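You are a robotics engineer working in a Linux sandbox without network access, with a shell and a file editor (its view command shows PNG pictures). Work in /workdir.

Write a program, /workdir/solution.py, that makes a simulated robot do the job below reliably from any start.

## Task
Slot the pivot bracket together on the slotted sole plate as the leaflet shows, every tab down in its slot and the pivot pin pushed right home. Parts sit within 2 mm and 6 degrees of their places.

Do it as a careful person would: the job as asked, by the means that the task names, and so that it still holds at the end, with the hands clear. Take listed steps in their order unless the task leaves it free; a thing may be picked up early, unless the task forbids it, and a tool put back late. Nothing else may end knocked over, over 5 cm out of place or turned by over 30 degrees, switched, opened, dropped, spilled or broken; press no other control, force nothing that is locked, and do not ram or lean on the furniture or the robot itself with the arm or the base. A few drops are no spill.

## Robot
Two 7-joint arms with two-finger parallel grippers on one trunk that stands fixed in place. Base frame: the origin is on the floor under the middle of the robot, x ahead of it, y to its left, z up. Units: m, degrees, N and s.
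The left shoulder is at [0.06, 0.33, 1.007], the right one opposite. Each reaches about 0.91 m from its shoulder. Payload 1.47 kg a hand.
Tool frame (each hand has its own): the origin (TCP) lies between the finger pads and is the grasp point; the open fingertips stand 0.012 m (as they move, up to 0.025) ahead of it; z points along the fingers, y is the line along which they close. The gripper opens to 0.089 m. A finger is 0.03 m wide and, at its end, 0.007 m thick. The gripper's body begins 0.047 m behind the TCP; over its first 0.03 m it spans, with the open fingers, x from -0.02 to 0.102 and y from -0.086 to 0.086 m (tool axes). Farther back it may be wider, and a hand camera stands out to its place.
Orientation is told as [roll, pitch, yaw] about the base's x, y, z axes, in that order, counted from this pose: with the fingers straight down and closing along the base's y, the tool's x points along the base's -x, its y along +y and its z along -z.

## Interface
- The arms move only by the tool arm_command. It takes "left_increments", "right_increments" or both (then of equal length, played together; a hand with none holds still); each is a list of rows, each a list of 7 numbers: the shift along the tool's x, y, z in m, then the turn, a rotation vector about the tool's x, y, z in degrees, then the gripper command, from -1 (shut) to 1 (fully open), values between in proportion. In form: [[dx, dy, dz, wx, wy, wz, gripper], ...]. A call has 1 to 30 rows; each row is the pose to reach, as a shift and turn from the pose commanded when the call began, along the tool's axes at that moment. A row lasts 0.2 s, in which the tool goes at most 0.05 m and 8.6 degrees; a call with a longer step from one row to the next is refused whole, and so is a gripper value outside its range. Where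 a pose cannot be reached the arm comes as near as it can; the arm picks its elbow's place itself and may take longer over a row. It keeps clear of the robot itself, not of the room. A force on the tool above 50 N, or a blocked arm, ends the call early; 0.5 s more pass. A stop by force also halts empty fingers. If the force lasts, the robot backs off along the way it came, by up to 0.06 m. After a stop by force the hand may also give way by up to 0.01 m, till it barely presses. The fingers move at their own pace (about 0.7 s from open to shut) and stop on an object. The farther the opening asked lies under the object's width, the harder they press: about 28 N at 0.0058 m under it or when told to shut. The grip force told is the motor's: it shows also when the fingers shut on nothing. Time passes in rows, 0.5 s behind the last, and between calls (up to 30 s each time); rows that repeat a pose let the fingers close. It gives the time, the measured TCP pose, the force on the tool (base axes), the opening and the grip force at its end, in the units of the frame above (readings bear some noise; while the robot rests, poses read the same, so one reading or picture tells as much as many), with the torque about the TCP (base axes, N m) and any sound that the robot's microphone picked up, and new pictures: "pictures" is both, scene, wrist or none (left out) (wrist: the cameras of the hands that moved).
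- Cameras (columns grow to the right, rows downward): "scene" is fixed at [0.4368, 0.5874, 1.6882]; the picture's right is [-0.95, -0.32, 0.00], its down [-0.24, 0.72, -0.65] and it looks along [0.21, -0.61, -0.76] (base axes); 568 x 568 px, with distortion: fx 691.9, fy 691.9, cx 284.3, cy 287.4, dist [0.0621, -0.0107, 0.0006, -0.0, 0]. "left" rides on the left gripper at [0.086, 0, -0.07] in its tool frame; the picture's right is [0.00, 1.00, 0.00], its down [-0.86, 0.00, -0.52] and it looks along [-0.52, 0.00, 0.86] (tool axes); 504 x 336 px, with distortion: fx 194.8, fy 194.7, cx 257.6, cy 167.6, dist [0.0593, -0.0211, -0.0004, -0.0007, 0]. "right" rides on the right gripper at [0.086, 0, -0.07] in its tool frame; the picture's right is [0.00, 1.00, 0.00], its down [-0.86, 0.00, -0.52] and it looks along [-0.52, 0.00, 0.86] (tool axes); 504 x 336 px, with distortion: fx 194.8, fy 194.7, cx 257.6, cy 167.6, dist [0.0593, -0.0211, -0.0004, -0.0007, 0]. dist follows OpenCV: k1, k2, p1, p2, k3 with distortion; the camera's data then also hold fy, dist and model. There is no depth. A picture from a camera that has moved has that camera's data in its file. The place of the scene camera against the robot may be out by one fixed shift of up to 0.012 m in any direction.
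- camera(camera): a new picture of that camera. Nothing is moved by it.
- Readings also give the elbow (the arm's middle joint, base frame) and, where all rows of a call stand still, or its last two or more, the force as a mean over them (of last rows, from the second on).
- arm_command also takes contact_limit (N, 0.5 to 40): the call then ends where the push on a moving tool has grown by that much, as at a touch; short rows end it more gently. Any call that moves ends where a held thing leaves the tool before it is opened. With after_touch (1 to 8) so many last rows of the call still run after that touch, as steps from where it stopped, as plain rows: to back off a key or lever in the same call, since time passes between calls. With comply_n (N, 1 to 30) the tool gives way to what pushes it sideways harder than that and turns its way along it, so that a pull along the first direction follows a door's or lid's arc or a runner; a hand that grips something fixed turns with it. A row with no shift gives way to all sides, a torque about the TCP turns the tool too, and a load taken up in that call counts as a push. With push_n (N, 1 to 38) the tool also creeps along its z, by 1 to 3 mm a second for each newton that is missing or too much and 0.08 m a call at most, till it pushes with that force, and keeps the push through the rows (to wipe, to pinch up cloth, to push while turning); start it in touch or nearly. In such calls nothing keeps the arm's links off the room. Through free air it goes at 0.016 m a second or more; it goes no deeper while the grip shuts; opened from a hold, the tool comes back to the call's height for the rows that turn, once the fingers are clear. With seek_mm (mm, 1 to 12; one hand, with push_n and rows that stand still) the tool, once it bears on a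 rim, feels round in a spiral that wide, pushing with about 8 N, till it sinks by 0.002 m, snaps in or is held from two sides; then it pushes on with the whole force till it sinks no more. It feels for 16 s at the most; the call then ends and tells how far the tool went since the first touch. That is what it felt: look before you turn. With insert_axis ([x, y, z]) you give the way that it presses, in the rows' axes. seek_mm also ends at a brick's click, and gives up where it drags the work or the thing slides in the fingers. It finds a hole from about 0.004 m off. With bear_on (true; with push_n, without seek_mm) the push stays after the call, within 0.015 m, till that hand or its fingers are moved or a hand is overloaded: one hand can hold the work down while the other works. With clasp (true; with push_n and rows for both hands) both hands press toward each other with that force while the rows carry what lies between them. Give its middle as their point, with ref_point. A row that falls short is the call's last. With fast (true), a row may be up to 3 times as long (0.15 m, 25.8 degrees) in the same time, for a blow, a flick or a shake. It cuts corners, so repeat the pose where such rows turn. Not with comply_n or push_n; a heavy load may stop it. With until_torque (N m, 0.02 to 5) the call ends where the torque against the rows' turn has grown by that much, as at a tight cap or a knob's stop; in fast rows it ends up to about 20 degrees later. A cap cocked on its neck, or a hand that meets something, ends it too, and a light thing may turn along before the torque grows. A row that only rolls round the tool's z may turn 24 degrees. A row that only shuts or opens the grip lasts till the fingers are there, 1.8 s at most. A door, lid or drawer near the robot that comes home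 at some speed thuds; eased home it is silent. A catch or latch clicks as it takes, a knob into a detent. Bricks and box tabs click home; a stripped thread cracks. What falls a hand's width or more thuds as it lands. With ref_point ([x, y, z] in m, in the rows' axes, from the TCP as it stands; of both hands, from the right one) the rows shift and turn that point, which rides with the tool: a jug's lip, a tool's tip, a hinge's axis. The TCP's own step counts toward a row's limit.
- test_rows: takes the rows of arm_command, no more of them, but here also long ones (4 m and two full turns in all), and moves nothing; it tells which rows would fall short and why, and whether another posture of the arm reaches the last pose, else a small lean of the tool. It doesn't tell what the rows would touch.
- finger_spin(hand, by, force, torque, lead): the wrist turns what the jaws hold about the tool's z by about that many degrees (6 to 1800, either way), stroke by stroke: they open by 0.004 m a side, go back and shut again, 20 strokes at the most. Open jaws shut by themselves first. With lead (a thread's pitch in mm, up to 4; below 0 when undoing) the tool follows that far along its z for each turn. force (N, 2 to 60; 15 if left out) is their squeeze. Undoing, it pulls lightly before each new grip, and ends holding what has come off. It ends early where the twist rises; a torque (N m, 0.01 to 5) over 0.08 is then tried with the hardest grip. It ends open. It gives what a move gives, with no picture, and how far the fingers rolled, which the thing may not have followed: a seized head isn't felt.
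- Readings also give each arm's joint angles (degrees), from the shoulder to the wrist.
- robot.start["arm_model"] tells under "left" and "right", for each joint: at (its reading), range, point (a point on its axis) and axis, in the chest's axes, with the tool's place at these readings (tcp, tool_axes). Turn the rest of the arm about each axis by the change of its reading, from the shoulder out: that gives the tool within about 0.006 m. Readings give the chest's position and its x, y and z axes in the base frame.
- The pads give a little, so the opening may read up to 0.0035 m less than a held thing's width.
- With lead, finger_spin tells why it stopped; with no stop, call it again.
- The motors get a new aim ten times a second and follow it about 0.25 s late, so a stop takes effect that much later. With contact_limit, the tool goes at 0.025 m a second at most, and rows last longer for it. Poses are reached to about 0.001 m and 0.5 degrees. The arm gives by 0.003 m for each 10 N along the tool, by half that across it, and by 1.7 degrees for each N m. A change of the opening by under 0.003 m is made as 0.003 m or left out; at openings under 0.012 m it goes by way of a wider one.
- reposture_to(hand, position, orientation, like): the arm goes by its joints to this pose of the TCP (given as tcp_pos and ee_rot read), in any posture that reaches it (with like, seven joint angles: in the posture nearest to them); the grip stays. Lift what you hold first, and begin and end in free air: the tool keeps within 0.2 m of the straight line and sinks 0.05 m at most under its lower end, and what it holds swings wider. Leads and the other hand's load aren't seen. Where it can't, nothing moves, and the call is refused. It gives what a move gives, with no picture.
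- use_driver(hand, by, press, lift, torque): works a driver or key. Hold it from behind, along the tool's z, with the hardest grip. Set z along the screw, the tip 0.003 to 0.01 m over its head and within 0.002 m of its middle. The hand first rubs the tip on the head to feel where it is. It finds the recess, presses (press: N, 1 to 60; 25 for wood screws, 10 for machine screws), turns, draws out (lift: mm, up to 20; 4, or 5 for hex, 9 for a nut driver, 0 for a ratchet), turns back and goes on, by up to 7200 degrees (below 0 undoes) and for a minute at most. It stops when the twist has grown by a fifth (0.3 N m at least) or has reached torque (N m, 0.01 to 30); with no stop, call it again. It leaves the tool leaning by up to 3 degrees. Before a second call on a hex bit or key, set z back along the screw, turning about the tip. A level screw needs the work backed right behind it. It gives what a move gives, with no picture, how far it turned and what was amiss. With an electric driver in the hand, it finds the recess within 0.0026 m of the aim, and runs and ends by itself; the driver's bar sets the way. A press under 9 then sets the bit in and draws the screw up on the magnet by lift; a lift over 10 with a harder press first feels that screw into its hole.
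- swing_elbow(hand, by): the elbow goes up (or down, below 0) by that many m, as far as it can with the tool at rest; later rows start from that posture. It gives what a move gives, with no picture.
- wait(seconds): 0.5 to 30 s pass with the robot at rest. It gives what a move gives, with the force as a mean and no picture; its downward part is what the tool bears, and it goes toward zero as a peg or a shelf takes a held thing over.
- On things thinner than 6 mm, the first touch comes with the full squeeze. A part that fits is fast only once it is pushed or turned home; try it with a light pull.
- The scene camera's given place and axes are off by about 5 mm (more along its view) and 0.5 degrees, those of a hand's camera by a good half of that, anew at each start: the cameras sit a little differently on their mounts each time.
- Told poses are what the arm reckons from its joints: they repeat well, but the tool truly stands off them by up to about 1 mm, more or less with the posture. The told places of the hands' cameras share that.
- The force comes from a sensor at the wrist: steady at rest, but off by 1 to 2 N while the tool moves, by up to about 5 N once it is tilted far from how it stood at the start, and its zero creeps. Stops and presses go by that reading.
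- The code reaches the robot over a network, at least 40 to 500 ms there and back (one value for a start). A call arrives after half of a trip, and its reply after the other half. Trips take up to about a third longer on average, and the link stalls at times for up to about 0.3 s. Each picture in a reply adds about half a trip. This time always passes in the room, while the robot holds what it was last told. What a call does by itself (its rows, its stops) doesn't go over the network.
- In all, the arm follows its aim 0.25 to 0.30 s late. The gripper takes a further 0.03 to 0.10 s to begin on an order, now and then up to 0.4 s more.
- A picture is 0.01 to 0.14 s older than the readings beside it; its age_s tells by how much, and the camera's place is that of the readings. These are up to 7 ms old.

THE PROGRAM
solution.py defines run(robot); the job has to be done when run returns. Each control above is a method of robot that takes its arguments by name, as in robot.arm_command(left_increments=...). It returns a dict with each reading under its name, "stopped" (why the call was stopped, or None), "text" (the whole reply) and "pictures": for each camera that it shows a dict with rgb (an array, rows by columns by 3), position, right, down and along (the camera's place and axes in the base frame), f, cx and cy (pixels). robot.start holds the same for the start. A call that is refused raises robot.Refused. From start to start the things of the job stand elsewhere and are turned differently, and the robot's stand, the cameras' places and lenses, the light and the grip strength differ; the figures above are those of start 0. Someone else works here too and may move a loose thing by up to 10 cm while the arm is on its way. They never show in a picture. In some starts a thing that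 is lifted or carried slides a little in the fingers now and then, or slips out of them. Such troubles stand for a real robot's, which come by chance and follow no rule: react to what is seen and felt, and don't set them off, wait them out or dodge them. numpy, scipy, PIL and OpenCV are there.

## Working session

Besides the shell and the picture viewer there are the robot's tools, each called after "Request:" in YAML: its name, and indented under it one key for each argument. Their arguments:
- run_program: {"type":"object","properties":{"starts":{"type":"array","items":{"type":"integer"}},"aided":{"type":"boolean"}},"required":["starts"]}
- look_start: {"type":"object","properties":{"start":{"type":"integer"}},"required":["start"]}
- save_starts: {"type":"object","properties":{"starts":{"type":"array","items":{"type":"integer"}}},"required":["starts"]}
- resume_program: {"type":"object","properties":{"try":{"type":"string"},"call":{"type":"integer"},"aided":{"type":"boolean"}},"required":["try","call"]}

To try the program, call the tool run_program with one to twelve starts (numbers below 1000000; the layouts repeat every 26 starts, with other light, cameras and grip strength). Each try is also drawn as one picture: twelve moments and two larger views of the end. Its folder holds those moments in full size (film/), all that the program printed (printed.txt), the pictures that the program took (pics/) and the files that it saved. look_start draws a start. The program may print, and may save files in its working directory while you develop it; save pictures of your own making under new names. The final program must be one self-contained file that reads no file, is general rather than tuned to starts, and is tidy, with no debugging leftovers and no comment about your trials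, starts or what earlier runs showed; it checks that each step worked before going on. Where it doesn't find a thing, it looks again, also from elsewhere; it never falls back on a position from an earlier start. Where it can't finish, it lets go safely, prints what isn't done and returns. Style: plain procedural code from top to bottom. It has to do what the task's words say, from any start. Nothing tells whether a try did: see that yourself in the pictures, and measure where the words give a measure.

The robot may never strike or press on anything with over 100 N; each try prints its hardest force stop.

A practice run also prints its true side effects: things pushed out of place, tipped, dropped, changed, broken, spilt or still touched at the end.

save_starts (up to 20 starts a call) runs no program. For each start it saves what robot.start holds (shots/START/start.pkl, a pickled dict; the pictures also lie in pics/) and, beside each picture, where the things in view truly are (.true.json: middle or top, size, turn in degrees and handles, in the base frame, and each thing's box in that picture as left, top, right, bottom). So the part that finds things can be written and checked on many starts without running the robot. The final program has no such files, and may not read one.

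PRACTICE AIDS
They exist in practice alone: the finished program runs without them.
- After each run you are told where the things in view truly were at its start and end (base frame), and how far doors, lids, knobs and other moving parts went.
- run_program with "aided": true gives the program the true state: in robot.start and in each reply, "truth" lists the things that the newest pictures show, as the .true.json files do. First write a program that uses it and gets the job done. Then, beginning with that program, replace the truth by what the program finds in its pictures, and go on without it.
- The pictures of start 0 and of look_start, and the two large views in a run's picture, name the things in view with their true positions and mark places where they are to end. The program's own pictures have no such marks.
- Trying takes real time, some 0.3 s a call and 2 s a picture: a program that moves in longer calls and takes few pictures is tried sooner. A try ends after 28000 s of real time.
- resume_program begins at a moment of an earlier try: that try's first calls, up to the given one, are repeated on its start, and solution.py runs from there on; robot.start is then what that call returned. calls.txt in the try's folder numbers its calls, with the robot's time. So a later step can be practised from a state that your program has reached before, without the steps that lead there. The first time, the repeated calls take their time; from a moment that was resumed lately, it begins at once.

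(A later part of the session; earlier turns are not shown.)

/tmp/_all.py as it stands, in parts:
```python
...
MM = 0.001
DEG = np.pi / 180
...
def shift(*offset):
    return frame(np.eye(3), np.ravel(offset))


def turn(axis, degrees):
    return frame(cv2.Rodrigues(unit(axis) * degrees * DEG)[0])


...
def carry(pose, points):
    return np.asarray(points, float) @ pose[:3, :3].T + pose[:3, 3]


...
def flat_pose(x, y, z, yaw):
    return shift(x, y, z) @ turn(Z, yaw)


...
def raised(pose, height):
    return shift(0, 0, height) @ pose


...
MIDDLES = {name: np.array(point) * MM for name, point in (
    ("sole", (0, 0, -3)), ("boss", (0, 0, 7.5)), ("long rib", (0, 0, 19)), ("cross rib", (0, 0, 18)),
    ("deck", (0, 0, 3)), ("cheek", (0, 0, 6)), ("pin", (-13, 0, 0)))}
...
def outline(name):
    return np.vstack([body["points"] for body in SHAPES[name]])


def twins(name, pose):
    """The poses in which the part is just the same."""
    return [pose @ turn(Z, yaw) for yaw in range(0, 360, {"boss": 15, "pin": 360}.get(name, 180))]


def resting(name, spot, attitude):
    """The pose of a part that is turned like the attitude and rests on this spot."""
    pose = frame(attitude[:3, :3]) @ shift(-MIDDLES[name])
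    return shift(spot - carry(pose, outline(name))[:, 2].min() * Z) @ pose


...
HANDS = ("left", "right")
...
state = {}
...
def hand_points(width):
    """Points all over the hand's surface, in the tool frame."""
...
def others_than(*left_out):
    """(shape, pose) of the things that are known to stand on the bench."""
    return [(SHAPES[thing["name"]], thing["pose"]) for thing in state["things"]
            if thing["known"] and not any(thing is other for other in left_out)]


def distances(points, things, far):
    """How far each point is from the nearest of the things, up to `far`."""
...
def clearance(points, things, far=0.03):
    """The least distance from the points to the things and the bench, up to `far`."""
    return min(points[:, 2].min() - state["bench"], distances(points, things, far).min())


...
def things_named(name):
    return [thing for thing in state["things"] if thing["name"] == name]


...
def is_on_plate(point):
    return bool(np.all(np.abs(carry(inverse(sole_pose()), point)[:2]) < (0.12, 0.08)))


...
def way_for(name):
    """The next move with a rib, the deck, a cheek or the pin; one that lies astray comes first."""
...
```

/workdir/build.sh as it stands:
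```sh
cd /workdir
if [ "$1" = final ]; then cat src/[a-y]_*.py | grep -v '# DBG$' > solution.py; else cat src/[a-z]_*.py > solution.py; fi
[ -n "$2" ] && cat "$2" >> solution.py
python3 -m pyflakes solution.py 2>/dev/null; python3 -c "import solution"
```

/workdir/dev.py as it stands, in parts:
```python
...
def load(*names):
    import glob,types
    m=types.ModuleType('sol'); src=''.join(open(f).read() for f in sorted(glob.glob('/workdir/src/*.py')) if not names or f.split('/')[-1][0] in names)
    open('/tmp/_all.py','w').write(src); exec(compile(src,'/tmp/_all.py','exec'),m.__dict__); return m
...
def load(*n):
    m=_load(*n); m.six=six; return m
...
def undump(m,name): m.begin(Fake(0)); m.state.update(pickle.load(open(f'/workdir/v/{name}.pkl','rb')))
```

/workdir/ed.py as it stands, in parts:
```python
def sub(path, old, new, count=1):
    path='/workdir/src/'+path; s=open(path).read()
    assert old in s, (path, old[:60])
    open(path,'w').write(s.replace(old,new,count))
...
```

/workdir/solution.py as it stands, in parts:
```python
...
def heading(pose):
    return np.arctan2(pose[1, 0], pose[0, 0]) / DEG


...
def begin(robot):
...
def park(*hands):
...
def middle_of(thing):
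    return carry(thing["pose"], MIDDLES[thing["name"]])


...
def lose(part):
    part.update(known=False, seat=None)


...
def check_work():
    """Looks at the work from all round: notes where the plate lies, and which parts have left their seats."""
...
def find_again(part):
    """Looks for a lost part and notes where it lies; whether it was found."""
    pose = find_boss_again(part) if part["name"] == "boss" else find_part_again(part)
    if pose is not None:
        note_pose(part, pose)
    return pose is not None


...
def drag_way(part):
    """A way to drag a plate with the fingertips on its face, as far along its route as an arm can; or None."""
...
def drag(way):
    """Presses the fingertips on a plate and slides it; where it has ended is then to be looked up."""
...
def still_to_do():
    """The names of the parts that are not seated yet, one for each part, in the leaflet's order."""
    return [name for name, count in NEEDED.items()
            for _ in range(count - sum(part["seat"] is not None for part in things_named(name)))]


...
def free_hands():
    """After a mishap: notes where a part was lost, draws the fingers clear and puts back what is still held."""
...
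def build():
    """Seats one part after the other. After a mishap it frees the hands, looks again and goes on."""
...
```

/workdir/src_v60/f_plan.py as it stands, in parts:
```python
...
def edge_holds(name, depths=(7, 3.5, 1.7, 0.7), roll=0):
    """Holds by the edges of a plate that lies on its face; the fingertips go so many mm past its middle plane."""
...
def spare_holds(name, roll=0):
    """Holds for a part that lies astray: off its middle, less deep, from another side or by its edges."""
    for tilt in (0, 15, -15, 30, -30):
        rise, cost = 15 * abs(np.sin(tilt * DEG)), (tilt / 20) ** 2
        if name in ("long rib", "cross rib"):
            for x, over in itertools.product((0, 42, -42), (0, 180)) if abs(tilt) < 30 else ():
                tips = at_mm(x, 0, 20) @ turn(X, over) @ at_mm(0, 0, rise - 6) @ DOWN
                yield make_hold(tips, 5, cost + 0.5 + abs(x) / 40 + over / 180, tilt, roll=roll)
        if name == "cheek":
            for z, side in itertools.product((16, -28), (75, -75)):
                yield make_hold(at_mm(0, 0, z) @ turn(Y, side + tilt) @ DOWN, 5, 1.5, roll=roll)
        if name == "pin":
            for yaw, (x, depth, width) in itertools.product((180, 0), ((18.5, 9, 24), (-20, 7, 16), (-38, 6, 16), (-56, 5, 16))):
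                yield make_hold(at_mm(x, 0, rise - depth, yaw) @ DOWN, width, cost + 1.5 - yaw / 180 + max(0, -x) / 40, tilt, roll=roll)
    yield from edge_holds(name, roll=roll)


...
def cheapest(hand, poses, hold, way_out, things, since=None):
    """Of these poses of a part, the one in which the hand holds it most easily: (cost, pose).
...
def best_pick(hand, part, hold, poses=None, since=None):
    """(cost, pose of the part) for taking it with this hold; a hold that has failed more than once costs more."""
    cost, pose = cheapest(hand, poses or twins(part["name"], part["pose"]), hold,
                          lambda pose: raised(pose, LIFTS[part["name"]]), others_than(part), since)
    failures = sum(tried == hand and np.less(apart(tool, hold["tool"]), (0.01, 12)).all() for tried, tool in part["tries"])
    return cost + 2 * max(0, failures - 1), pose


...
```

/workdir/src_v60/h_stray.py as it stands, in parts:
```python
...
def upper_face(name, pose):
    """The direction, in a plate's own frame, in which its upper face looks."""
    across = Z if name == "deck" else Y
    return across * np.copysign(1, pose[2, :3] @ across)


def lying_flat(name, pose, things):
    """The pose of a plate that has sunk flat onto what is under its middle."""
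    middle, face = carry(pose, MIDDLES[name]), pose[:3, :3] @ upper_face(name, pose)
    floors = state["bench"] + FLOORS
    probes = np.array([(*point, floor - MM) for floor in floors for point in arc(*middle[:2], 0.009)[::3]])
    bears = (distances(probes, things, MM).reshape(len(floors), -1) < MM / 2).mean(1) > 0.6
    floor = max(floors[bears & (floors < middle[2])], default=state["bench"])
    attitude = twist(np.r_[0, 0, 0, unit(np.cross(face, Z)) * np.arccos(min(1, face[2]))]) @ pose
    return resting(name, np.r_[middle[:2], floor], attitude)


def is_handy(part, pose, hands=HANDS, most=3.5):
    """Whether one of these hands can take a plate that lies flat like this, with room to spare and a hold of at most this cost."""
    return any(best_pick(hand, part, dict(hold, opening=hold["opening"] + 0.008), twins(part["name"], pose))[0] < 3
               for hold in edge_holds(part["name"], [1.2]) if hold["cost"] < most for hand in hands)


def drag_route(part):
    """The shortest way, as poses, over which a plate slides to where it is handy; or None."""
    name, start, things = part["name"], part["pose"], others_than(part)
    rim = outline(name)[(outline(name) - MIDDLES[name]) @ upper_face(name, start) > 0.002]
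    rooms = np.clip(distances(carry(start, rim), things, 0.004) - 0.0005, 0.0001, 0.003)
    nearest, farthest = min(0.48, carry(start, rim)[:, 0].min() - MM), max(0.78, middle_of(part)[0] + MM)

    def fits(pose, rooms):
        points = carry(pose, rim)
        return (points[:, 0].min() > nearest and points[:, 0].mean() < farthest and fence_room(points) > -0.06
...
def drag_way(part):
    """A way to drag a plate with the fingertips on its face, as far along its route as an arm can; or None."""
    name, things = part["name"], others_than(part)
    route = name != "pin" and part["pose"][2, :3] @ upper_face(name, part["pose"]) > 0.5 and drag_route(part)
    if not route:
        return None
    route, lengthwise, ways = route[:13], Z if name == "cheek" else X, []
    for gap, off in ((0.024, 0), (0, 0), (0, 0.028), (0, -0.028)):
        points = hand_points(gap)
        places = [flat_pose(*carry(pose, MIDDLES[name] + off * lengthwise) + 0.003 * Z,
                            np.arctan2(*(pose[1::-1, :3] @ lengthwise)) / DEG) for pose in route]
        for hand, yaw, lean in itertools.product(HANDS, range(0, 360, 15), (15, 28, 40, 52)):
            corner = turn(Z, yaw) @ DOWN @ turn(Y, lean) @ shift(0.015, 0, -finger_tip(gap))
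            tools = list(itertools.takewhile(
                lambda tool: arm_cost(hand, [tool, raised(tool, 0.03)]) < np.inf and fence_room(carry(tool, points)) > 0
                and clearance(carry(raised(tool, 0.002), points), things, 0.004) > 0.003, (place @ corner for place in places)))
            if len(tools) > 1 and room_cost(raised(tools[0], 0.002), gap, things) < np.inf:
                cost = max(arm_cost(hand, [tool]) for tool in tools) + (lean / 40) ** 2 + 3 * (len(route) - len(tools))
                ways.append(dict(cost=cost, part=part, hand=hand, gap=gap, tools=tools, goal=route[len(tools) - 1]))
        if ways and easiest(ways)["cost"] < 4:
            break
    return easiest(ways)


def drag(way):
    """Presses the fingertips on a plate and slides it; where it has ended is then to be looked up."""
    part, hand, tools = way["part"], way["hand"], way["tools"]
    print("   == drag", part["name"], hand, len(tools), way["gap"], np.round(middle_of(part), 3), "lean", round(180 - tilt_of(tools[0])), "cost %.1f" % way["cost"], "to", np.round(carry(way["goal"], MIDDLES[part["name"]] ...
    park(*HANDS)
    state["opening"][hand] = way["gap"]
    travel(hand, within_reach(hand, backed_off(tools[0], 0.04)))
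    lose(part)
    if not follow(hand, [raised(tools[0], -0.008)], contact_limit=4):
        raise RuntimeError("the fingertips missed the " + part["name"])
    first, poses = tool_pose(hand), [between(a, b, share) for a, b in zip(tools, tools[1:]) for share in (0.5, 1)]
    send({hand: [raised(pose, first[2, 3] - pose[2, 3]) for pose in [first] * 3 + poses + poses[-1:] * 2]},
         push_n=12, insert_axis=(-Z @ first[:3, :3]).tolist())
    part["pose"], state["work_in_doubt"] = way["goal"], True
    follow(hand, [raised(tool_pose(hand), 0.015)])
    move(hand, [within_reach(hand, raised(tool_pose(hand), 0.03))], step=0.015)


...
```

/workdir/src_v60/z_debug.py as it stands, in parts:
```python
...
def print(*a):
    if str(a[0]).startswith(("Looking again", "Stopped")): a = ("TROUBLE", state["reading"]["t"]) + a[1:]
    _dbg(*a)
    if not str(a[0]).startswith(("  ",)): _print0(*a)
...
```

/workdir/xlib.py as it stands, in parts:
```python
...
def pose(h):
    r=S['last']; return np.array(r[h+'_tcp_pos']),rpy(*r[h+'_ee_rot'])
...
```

```bash
cd /workdir && export OMP_NUM_THREADS=1 && python3 - <<'E'
from ed import *
sub('f_plan.py','''            for yaw, (x, depth, width) in itertools.product((180, 0), ((18.5, 9, 24), (-20, 7, 16), (-38, 6, 16), (-56, 5, 16))):
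''','''            grips = ((18.5, 9, 24), (-20, 7, 16), (-38, 6, 16), (-56, 5, 16), (-66, 5, 16))
            for yaw, (x, depth, width) in itertools.product((180, 0), grips):
''')
sub('h_stray.py','''    """The direction, in a plate's own frame, in which its upper face looks."""
    across = Z if name == "deck" else Y''','''    """The direction, in a part's own frame, in which its upper face looks."""
    across = Z if name in ("deck", "pin") else Y''')
sub('h_stray.py','''"""The pose of a plate that has sunk flat''','''"""The pose of a part that has sunk flat''')
sub('h_stray.py','''    """Whether one of these hands can take a plate that lies flat like this, with room to spare and a hold of at most this cost."""
    return any(best_pick(hand, part, dict(hold, opening=hold["opening"] + 0.008), twins(part["name"], pose))[0] < 3
               for hold in edge_holds(part["name"], [1.2]) if hold["cost"] < most for hand in hands)''','''    """Whether one of these hands can take a part that lies flat like this, with room to spare and a hold of at most this cost."""
    name = part["name"]
    return any(best_pick(hand, part, dict(hold, opening=hold["opening"] + 0.008), twins(name, pose))[0] < 3
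               for hold in (spare_holds(name) if name == "pin" else edge_holds(name, [1.2])) if hold["cost"] < most for hand in hands)''')
sub('h_stray.py','''over which a plate slides to where''','''over which a part slides to where''')
sub('h_stray.py','''    """A way to drag a plate with the fingertips on its face, as far along its route as an arm can; or None."""
    name, things = part["name"], others_than(part)
    route = name != "pin" and part["pose"][2, :3] @ upper_face(name, part["pose"]) > 0.5 and drag_route(part)
''','''    """A way to drag a part as far along its route as an arm can, or None.

    The fingertips press on the face of a plate; the pin they straddle, so that it cannot roll.
    """
    name, things = part["name"], others_than(part)
    route = part["pose"][2, :3] @ upper_face(name, part["pose"]) > 0.5 and drag_route(part)
''')
sub('h_stray.py','''    for gap, off in ((0.024, 0), (0, 0), (0, 0.028), (0, -0.028)):
        points = hand_points(gap)
        places = [flat_pose(*carry(pose, MIDDLES[name] + off * lengthwise) + 0.003 * Z,
                            np.arctan2(*(pose[1::-1, :3] @ lengthwise)) / DEG) for pose in route]
        for hand, yaw, lean in itertools.product(HANDS, range(0, 360, 15), (15, 28, 40, 52)):''','''    presses = ((7, -5, 7), (7, 25, 11.5), (7, -25, 7)) if name == "pin" else ((24, 0, 3), (0, 0, 3), (0, 28, 3), (0, -28, 3))
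    for gap, off, rise in np.array(presses) * MM:
        points = hand_points(gap)
        places = [flat_pose(*carry(pose, MIDDLES[name] + off * lengthwise) + rise * Z,
                            np.arctan2(*(pose[1::-1, :3] @ lengthwise)) / DEG) for pose in route]
        for hand, yaw, lean in itertools.product(HANDS, range(0, 360, 180 if name == "pin" else 15), (15, 28, 40, 52)):''')
sub('h_stray.py','''"""Presses the fingertips on a plate and slides it;''','''"""Presses the fingertips on a part and slides it;''')
sub('h_stray.py','''                and clearance(carry(raised(tool, 0.002), points), things, 0.004) > 0.003, (place''','''                and clearance(carry(raised(tool, 0.002), points), things, 0.004) > 0.002, (place''')
E
cat > q.py <<'E'
from dev import *
import time,sys
m=load(*'abcdefghy'); m.print=lambda *a:None
def play(pin):
    out=[]
    while pin['seat'] is None and len(out)<8:
        w=m.way_for('pin')
        if not w: return out+['NONE']
        pin['pose']=w['goal']; on='tools' not in w and m.is_on_plate(w['goal'][:3,3])
        out.append(('drag%d'%len(w['tools']) if 'tools' in w else ('seat' if on else 'lay')+'R'*('meeting' in w)+'[%d]'%round((w['hold']['tool'][0,3])*1e3))+':%.1f'%w['cost'])
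        if on: break
    return out
if len(sys.argv)<2:
    undump(m,'060_start330'); pin=m.things_named('pin')[0]; print(play(pin))
    for dy in (-.02,-.035,-.05):
        undump(m,'060_start330'); pin=m.things_named('pin')[0]; pin['pose']=m.shift(0,dy,0)@pin['pose']; t=time.time(); print(dy,play(pin),round(time.time()-t))
else:
    # a pin that rolls from a random spot until it meets something
    rng=np.random.default_rng(int(sys.argv[1])); n=0
    while n<int(sys.argv[2]):
        undump(m,'060_start330'); pin=m.things_named('pin')[0]; O=m.others_than(pin); b=m.state['bench']
        yaw=rng.choice([0,90,180,270])+rng.normal()*rng.choice([2,25]); P=m.resting('pin',np.array([rng.uniform(.55,.8),rng.uniform(-.4,-.05),b]),m.turn(m.Z,yaw)@m.turn(m.Y,-3.5))
        pts=m.outline('pin'); room=lambda P:m.distances(m.carry(P,pts),O,.004).min()
        if room(P)<.002 or m.is_on_plate(P[:3,3]): continue
        d=P[:3,1]*rng.choice([-1,1])
        for k in range(100):
            P=m.shift(d*.001)@P
            if room(P)<.0008: break
        else: continue
        n+=1; pin['pose']=P; t=time.time(); o=play(pin)
        if 'NONE' in o or any('drag' in x for x in o) or len(o)>3: print(np.round(P[:2,3],3),round(yaw),o,round(time.time()-t),flush=True)
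    print('done',n)
E
python3 q.py
```

```text
['seat[-66]:4.4']
-0.02 ['drag3:0.5', 'seat[-66]:4.5'] 4
-0.035 ['drag3:0.6', 'seat[-73]:5.3'] 4
-0.05 ['drag3:0.5', 'seat[18]:3.4'] 4
```

```bash
cd /workdir && export OMP_NUM_THREADS=1 && python3 - <<'E'
from ed import *
sub('f_plan.py','''    name = part["name"]
    return cheapest(hand, [twin for goal in goals''','''    name = part["name"]
    if name == "pin" and hold["width"] < 0.02 and is_on_plate(goals[0][:3, 3]):    # it goes in only when held by its head
        return np.inf, goals[0]
    return cheapest(hand, [twin for goal in goals''')
E
python3 q.py; (timeout 500 python3 q.py 1 30 > v/p1.txt 2>&1 & timeout 500 python3 q.py 2 30 > v/p2.txt 2>&1; wait); cat v/p1.txt v/p2.txt | cut -c1-170
```

```text
['lay[-59]:4.3', 'seat[18]:1.7']
-0.02 ['drag3:0.5', 'lay[-73]:3.4', 'seat[18]:1.9'] 7
-0.035 ['drag3:0.6', 'lay[-73]:3.7', 'seat[18]:1.9'] 7
-0.05 ['drag3:0.5', 'seat[18]:3.4'] 4
[ 0.72 -0.11] 269 ['drag2:0.4', 'seat[25]:2.4'] 3
[ 0.72 -0.34] -1 ['NONE'] 2
[ 0.73 -0.32] 89 ['NONE'] 4
[ 0.72 -0.07] 85 ['drag2:0.3', 'lay[-73]:4.2', 'lay[-27]:3.0', 'seat[18]:3.7'] 12
[ 0.61 -0.14] 181 ['drag2:0.3', 'drag2:0.3', 'drag2:0.4', 'seat[25]:2.9'] 7
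[ 0.65 -0.14] 0 ['drag2:0.2', 'lay[-20]:3.2', 'seat[18]:3.7'] 10
done 30
[ 0.82 -0.18] 26 ['drag2:0.6', 'lay[-27]:3.1', 'seat[18]:3.7'] 4
[ 0.73 -0.32] 107 ['drag2:0.4', 'lay[-66]:2.9', 'seat[18]:1.9'] 5
[ 0.67 -0.14] 1 ['drag2:0.2', 'lay[-20]:2.9', 'seat[18]:3.7'] 8
[ 0.67 -0.14] 1 ['drag2:0.2', 'lay[-20]:2.8', 'seat[18]:3.7'] 8
done 30
```

```bash
cd /workdir && export OMP_NUM_THREADS=1 && cat > mkres2.py <<'E'
"""usage: mkres2.py DUMP snippet.py -> solution.py that restores a dumped state and runs the snippet's run2()"""
import sys,pickle,base64,os
S=pickle.load(open(f'/workdir/v/{sys.argv[1]}.pkl','rb')); n=int(sys.argv[1].split('start')[1])
model=pickle.load(open(f'/workdir/shots/{n%26}/start.pkl','rb'))['arm_model']
os.system('sh /workdir/build.sh')
open('/workdir/solution.py','a').write('''
import base64
_S,_M=_pk.loads(base64.b64decode(%r))
def run(robot):
    robot.start.setdefault("arm_model", _M); robot.start.setdefault("chest position", [0,0,1.007])
    if "left_tcp_pos" not in robot.start or "right_tcp_pos" not in robot.start: robot.start.update(robot.wait(seconds=0.5))
    begin(robot); state.update(_S)
    run2()
'''%base64.b64encode(pickle.dumps((S,model)))+open(sys.argv[2]).read())
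E
cat > cont.py <<'E'
def run2():
    global drag_route
    pin = things_named("pin")[0]; check_work()
    route0 = drag_route
    for step in ((0, -0.012), None):
        a, c = pin["pose"], middle_of(pin)
        drag_route = route0 if step is None else lambda part: [shift(k * step[0], k * step[1], 0) @ a for k in range(4)]
        way = drag_way(pin)
        if not way: _print0("no way"); continue
        try: drag(way)
        except RuntimeError as e: _print0("ERR", e); free_hands()
        lose(pin); find_again(pin)
        _print0("asked", np.round(carry(way["goal"], MIDDLES["pin"]) - c, 3), "got", np.round(middle_of(pin) - c, 3), round(heading(pin["pose"])))
    drag_route = route0
    build(); park(*HANDS); _print0(still_to_do())
E
python3 mkres2.py 060_start330 cont.py
```

```text
(no output)
```

Request:
resume_program:
  try: "060_start330"
  call: 1179

```text
start 330: the program ran to its end; ended at 2544 s after 208 calls; force stops 0; side effects: none; picture: runs/061_start330/film.png
truly, at the start (base frame, m): slotted sole plate middle [0.7, -0.016, 0.743], turned -91.0 degrees; long rib middle [0.71, 0.195, 0.771], turned -90.0 degrees; sloped cross rib middle [0.61, 0.195, 0.769], turned -90.0 degrees; round-topped cheek plate middle [0.765, -0.247, 0.799], turned -90.0 degrees; long rib middle [0.76, 0.195, 0.771], turned -90.0 degrees; sloped cross rib middle [0.66, 0.195, 0.769], turned -90.0 degrees; round-topped cheek plate middle [0.765, -0.333, 0.799], turned -90.0 degrees; narrow deck plate middle [0.67, -0.29, 0.765], turned -90.0 degrees; threaded weld boss middle [0.558, 0.162, 0.75], turned -43.0 degrees; threaded weld boss middle [0.583, -0.07, 0.75], turned 179.0 degrees; threaded weld boss middle [0.815, -0.166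, 0.75], turned 11.0 degrees; threaded weld boss middle [0.817, -0.33, 0.75], turned 44.0 degrees; pivot pin middle [0.584, -0.29, 0.764], turned 0.0 degrees
truly, at the end (base frame, m): slotted sole plate middle [0.644, -0.016, 0.743], turned -92.0 degrees; long rib middle [0.621, -0.015, 0.766], turned -92.0 degrees; sloped cross rib middle [0.642, -0.076, 0.763], turned -2.0 degrees; round-topped cheek plate middle [0.644, 0.005, 0.795], turned 178.0 degrees; long rib middle [0.666, -0.017, 0.766], turned -92.0 degrees; sloped cross rib middle [0.645, 0.044, 0.763], turned -2.0 degrees; round-topped cheek plate middle [0.643, -0.035, 0.795], turned -2.0 degrees; narrow deck plate middle [0.644, -0.016, 0.789], turned -92.0 degrees; threaded weld boss middle [0.595, 0.077, 0.751], turned 160.0 degrees; threaded weld boss middle [0.699, 0.074, 0.751], turned 131.0 degrees; threaded weld boss middle [0.693, -0.109, 0.751], turned -168.0 degrees; pivot pin middle [0.644, -0.016, 0.821], turned -2.0 degrees; blue stop pin middle [0.643, 0.404, 0.768], turned -90.0 degrees; short frame tube middle [0.76, 0.401, 0.752], turned 0.0 degrees
asked [ 0.    -0.036  0.   ] got [-0.018  0.012  0.001] -109
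asked [ 0.     0.012 -0.001] got [-0.005  0.012 -0.   ] -111
[]
```

```bash
cd /workdir && grep -A14 '== drag' runs/061_start330/log.txt | grep -v 'look #' | cut -c1-200 | head -34; grep -E '^   == |part seen|TROUBLE' runs/061_start330/log.txt | cut -c1-180
```

```text
   == drag pin right 4 0.007 [ 0.641 -0.262  0.751] lean 15 cost 0.6 to [ 0.641 -0.298  0.751] [35.93 -0.52 -2.24  0.    0.    0.  ]
      2194.5 r n1 [ 0.685 -0.099  0.95 ] e[0.2 0.3 0.4] a0.3 F[0.1, -0.8, 0.0] T[0.13, 0.0, 0.0] w88.7 q7 -22 el-0.28 s0.633 q6 91 pred 72 -0.29  
      2201.7 r n16 [ 0.641 -0.279  0.832] e[-0.  -0.3 -0. ] a0.4 F[-0.4, -0.4, 0.1] T[0.07, -0.09, -0.01] w7.1 q7 -101 el-0.34 s0.511 q6 52 pred 54 -0.34  
      2204.8 r n2 [ 0.641 -0.279  0.784] e[ 1.  -0.1  2.8] a0.1 F[0.3, -1.1, 1.5] T[0.08, -0.09, 0.01] w6.8 q7 -103 el-0.34 s0.507 q6 46 pred 48 -0.34 {'contact_limit': 4} stopped in row 2 (right hand
         >> stopped in row 2 (right hand) the force on the tool changed by as much as was asked; the commanded pose now lies on the row's line, as far along as the tool got
      2207.7 r n11 [ 0.641 -0.315  0.787] e[ 1.2  8.  -8.8] a1.1 F[-1.7, 7.2, 12.4] T[0.22, -0.17, 0.1] w6.8 q7 -107 el-0.35 s0.509 q6 46 pred 50 -0.35 {'push_n': 12} 
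      2208.7 r n1 [ 0.643 -0.307  0.793] e[-2.3 -7.3 -8.9] a1.0 F[-0.1, -0.4, -0.1] T[0.05, -0.02, 0.01] w7.1 q7 -106 el-0.35 s0.508 q6 47 pred 50 -0.35  
      2210.1 r n3 [ 0.64  -0.314  0.814] e[-0.1  0.3  0.2] a0.0 F[-0.1, 0.0, -0.5] T[0.03, -0.01, 0.02] w7.1 q7 -105 el-0.35 s0.510 q6 50 pred 53 -0.35  
      2217.7 r n30 [ 0.61  -0.29   0.869] e[0.4 0.3 0.3] a0.3 F[-0.6, -0.4, 0.1] T[0.07, -0.1, 0.02] w88.3 q7 74 el-0.28 s0.413 q6 27 pred 26 -0.32  
      2219.7 r n6 [ 0.604 -0.286  0.878] e[-0.2  0.3 -0. ] a0.4 F[-0.7, -0.4, 0.2] T[0.05, -0.11, 0.03] w88.3 q7 108 el-0.28 s0.398 q6 22 pred 22 -0.32  
      2225.1 r n21 [ 0.582 -0.301  0.87 ] e[ 0.4 -0.4 -0.1] a0.4 F[-0.4, -0.5, 0.2] T[0.07, -0.07, 0.02] w88.3 q7 -5 el-0.31 s0.373 q6 20 pred 19 -0.33  
      2227.9 r n8 [ 0.621 -0.235  0.866] e[-0.1 -0.   0.8] a0.3 F[-0.1, 0.5, 0.5] T[-0.01, -0.04, 0.01] w88.3 q7 23 el-0.21 s0.527 q6 63 pred 64 -0.25  
--
   == drag pin right 2 0.007 [ 0.623 -0.25   0.753] lean 15 cost 0.3 to [ 0.623 -0.238  0.752] [-11.4   -3.91  -0.99  -0.     3.29   0.  ]
      2250.7 r n3 [ 0.606 -0.315  0.95 ] e[-0.5  0.6 -0.1] a0.1 F[-0.5, -0.4, 0.2] T[0.06, -0.08, 0.02] w88.3 q7 -122 el-0.33 s0.416 q6 33 pred 33 -0.33  
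      2258.1 r n13 [ 0.627 -0.238  0.827] e[-0.2 -0.2 -0.5] a0.3 F[-0.2, -0.7, 0.3] T[0.08, -0.05, 0.01] w6.8 q7 -79 el-0.32 s0.475 q6 40 pred 43 -0.32  
      2261.0 r n2 [ 0.627 -0.238  0.779] e[ 0.8 -0.6  4.8] a0.3 F[-0.2, -0.5, 0.7] T[0.07, -0.02, 0.02] w6.8 q7 -80 el-0.32 s0.472 q6 35 pred 37 -0.32 {'contact_limit': 4} stopped in row 2 (right hand
         >> stopped in row 2 (right hand) the force on the tool changed by as much as was asked; the commanded pose now lies on the row's line, as far along as the tool got
      2263.2 r n7 [ 0.628 -0.226  0.784] e[ 3.9 -2.9 -0.7] a0.7 F[-0.8, -3.3, 10.3] T[-0.07, -0.04, 0.0] w7.7 q7 -79 el-0.32 s0.473 q6 34 pred 37 -0.31 {'push_n': 12} 
      2264.2 r n1 [ 0.631 -0.229  0.799] e[-4.   3.2 -8. ] a0.6 F[-0.4, -0.4, -0.2] T[0.06, -0.08, 0.01] w6.8 q7 -79 el-0.32 s0.475 q6 35 pred 38 -0.32  
      2265.5 r n3 [ 0.627 -0.226  0.821] e[ 0.3 -0.2 -0.2] a0.1 F[-0.3, -0.8, 0.2] T[0.11, -0.06, 0.01] w6.8 q7 -78 el-0.32 s0.474 q6 39 pred 41 -0.32  
      2273.3 r n30 [ 0.585 -0.23   0.878] e[-0.8  0.2  0.3] a0.3 F[-0.5, -0.6, 0.1] T[0.09, -0.08, 0.02] w88.7 q7 114 el-0.29 s0.387 q6 22 pred 21 -0.31  
      2274.3 r n1 [ 0.585 -0.23   0.878] e[ 1.1 -0.  -0.5] a0.5 F[-0.6, -0.3, 0.1] T[0.04, -0.1, 0.02] w88.7 q7 114 el-0.29 s0.387 q6 21 pred 21 -0.31  
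      2279.7 r n21 [ 0.565 -0.248  0.87 ] e[-1.   0.5  0.1] a0.3 F[-0.3, -0.5, 0.1] T[0.08, -0.08, 0.03] w88.7 q7 -3 el-0.31 s0.362 q6 18 pred 18 -0.32  
      2282.4 r n8 [ 0.597 -0.178  0.866] e[ 0.7 -0.4 -0.2] a0.3 F[-0.3, 0.8, 0.4] T[-0.06, -0.05, 0.02] w88.7 q7 26 el-0.21 s0.517 q6 63 pred 63 -0.24  
   == drag pin right 4 0.007 [ 0.641 -0.262  0.751] lean 15 cost 0.6 to [ 0.641 -0.298  0.751] [35.93 -0.52 -2.24  0.    0.    0.  ]
  part seen pin [ 0.64 -0.3 ] 6 4355 [0.71, 0.71, 0.71, 0.71, 0.71, 0.71, 0.71, 0.71] (792, array([ 0.623, -0.25 ,  0.753]), 168)
   == drag pin right 2 0.007 [ 0.623 -0.25   0.753] lean 15 cost 0.3 to [ 0.623 -0.238  0.752] [-11.4   -3.91  -0.99  -0.     3.29   0.  ]
  part seen pin [ 0.62 -0.24] 6 4264 [0.66, 0.65, 0.64, 0.63, 0.63, 0.63, 0.63, 0.63] (777, array([ 0.618, -0.239,  0.753]), 139)
   == pin right [ 0.613 -0.251  0.754] lean 5 w 0.016 cost 2.1 to [ 0.577 -0.199  0.753]
  part seen pin [ 0.59 -0.2 ] 6 3347 [0.68, 0.68, 0.68, 0.68, 0.68, 0.68, 0.67, 0.67] (817, array([ 0.589, -0.197,  0.751]), 135)
   == pin right [ 0.576 -0.199  0.752] lean 3 w 0.024 cost 1.8 to [ 0.643 -0.039  0.822]
```

```bash
cd /workdir && cat build.sh && ls src src_v60 && diff -r src src_v60 | head -300; wc -l src/*.py
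```

```text
cd /workdir
if [ "$1" = final ]; then cat src/[a-y]_*.py | grep -v '# DBG$' > solution.py; else cat src/[a-z]_*.py > solution.py; fi
[ -n "$2" ] && cat "$2" >> solution.py
python3 -m pyflakes solution.py 2>/dev/null; python3 -c "import solution"
src:
a_geom.py
b_shapes.py
c_see.py
d_move.py
e_find.py
e_search.py
f_plan.py
g_handle.py
h_plate.py
h_stray.py
y_main.py
z_debug.py

src_v60:
a_geom.py
b_shapes.py
c_see.py
d_move.py
e_find.py
e_search.py
f_plan.py
g_handle.py
h_plate.py
h_stray.py
y_main.py
z_debug.py
diff -r src/f_plan.py src_v60/f_plan.py
67,68c67
<             grips = ((18.5, 9, 24), (-20, 7, 16), (-38, 6, 16), (-56, 5, 16), (-66, 5, 16))
<             for yaw, (x, depth, width) in itertools.product((180, 0), grips):
---
>             for yaw, (x, depth, width) in itertools.product((180, 0), ((18.5, 9, 24), (-20, 7, 16), (-38, 6, 16), (-56, 5, 16))):
142,143d140
<     if name == "pin" and hold["width"] < 0.02 and is_on_plate(goals[0][:3, 3]):    # it goes in only when held by its head
<         return np.inf, goals[0]
diff -r src/h_stray.py src_v60/h_stray.py
10,11c10,11
<     """The direction, in a part's own frame, in which its upper face looks."""
<     across = Z if name in ("deck", "pin") else Y
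---
>     """The direction, in a plate's own frame, in which its upper face looks."""
>     across = Z if name == "deck" else Y
16c16
<     """The pose of a part that has sunk flat onto what is under its middle."""
---
>     """The pose of a plate that has sunk flat onto what is under its middle."""
27,30c27,29
<     """Whether one of these hands can take a part that lies flat like this, with room to spare and a hold of at most this cost."""
<     name = part["name"]
<     return any(best_pick(hand, part, dict(hold, opening=hold["opening"] + 0.008), twins(name, pose))[0] < 3
<                for hold in (spare_holds(name) if name == "pin" else edge_holds(name, [1.2])) if hold["cost"] < most for hand in hands)
---
>     """Whether one of these hands can take a plate that lies flat like this, with room to spare and a hold of at most this cost."""
>     return any(best_pick(hand, part, dict(hold, opening=hold["opening"] + 0.008), twins(part["name"], pose))[0] < 3
>                for hold in edge_holds(part["name"], [1.2]) if hold["cost"] < most for hand in hands)
34c33
<     """The shortest way, as poses, over which a part slides to where it is handy; or None."""
---
>     """The shortest way, as poses, over which a plate slides to where it is handy; or None."""
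65,68c64
<     """A way to drag a part as far along its route as an arm can, or None.
< 
<     The fingertips press on the face of a plate; the pin they straddle, so that it cannot roll.
<     """
---
>     """A way to drag a plate with the fingertips on its face, as far along its route as an arm can; or None."""
70c66
<     route = part["pose"][2, :3] @ upper_face(name, part["pose"]) > 0.5 and drag_route(part)
---
>     route = name != "pin" and part["pose"][2, :3] @ upper_face(name, part["pose"]) > 0.5 and drag_route(part)
74,75c70
<     presses = ((7, -5, 7), (7, 25, 11.5), (7, -25, 7)) if name == "pin" else ((24, 0, 3), (0, 0, 3), (0, 28, 3), (0, -28, 3))
<     for gap, off, rise in np.array(presses) * MM:
---
>     for gap, off in ((0.024, 0), (0, 0), (0, 0.028), (0, -0.028)):
77c72
<         places = [flat_pose(*carry(pose, MIDDLES[name] + off * lengthwise) + rise * Z,
---
>         places = [flat_pose(*carry(pose, MIDDLES[name] + off * lengthwise) + 0.003 * Z,
79c74
<         for hand, yaw, lean in itertools.product(HANDS, range(0, 360, 180 if name == "pin" else 15), (15, 28, 40, 52)):
---
>         for hand, yaw, lean in itertools.product(HANDS, range(0, 360, 15), (15, 28, 40, 52)):
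83c78
<                 and clearance(carry(raised(tool, 0.002), points), things, 0.004) > 0.002, (place @ corner for place in places)))
---
>                 and clearance(carry(raised(tool, 0.002), points), things, 0.004) > 0.003, (place @ corner for place in places)))
93c88
<     """Presses the fingertips on a part and slides it; where it has ended is then to be looked up."""
---
>     """Presses the fingertips on a plate and slides it; where it has ended is then to be looked up."""
    90 src/a_geom.py
   148 src/b_shapes.py
   321 src/c_see.py
   436 src/d_move.py
   238 src/e_find.py
   158 src/e_search.py
   292 src/f_plan.py
   281 src/g_handle.py
   114 src/h_plate.py
   130 src/h_stray.py
   153 src/y_main.py
    56 src/z_debug.py
  2417 total
```

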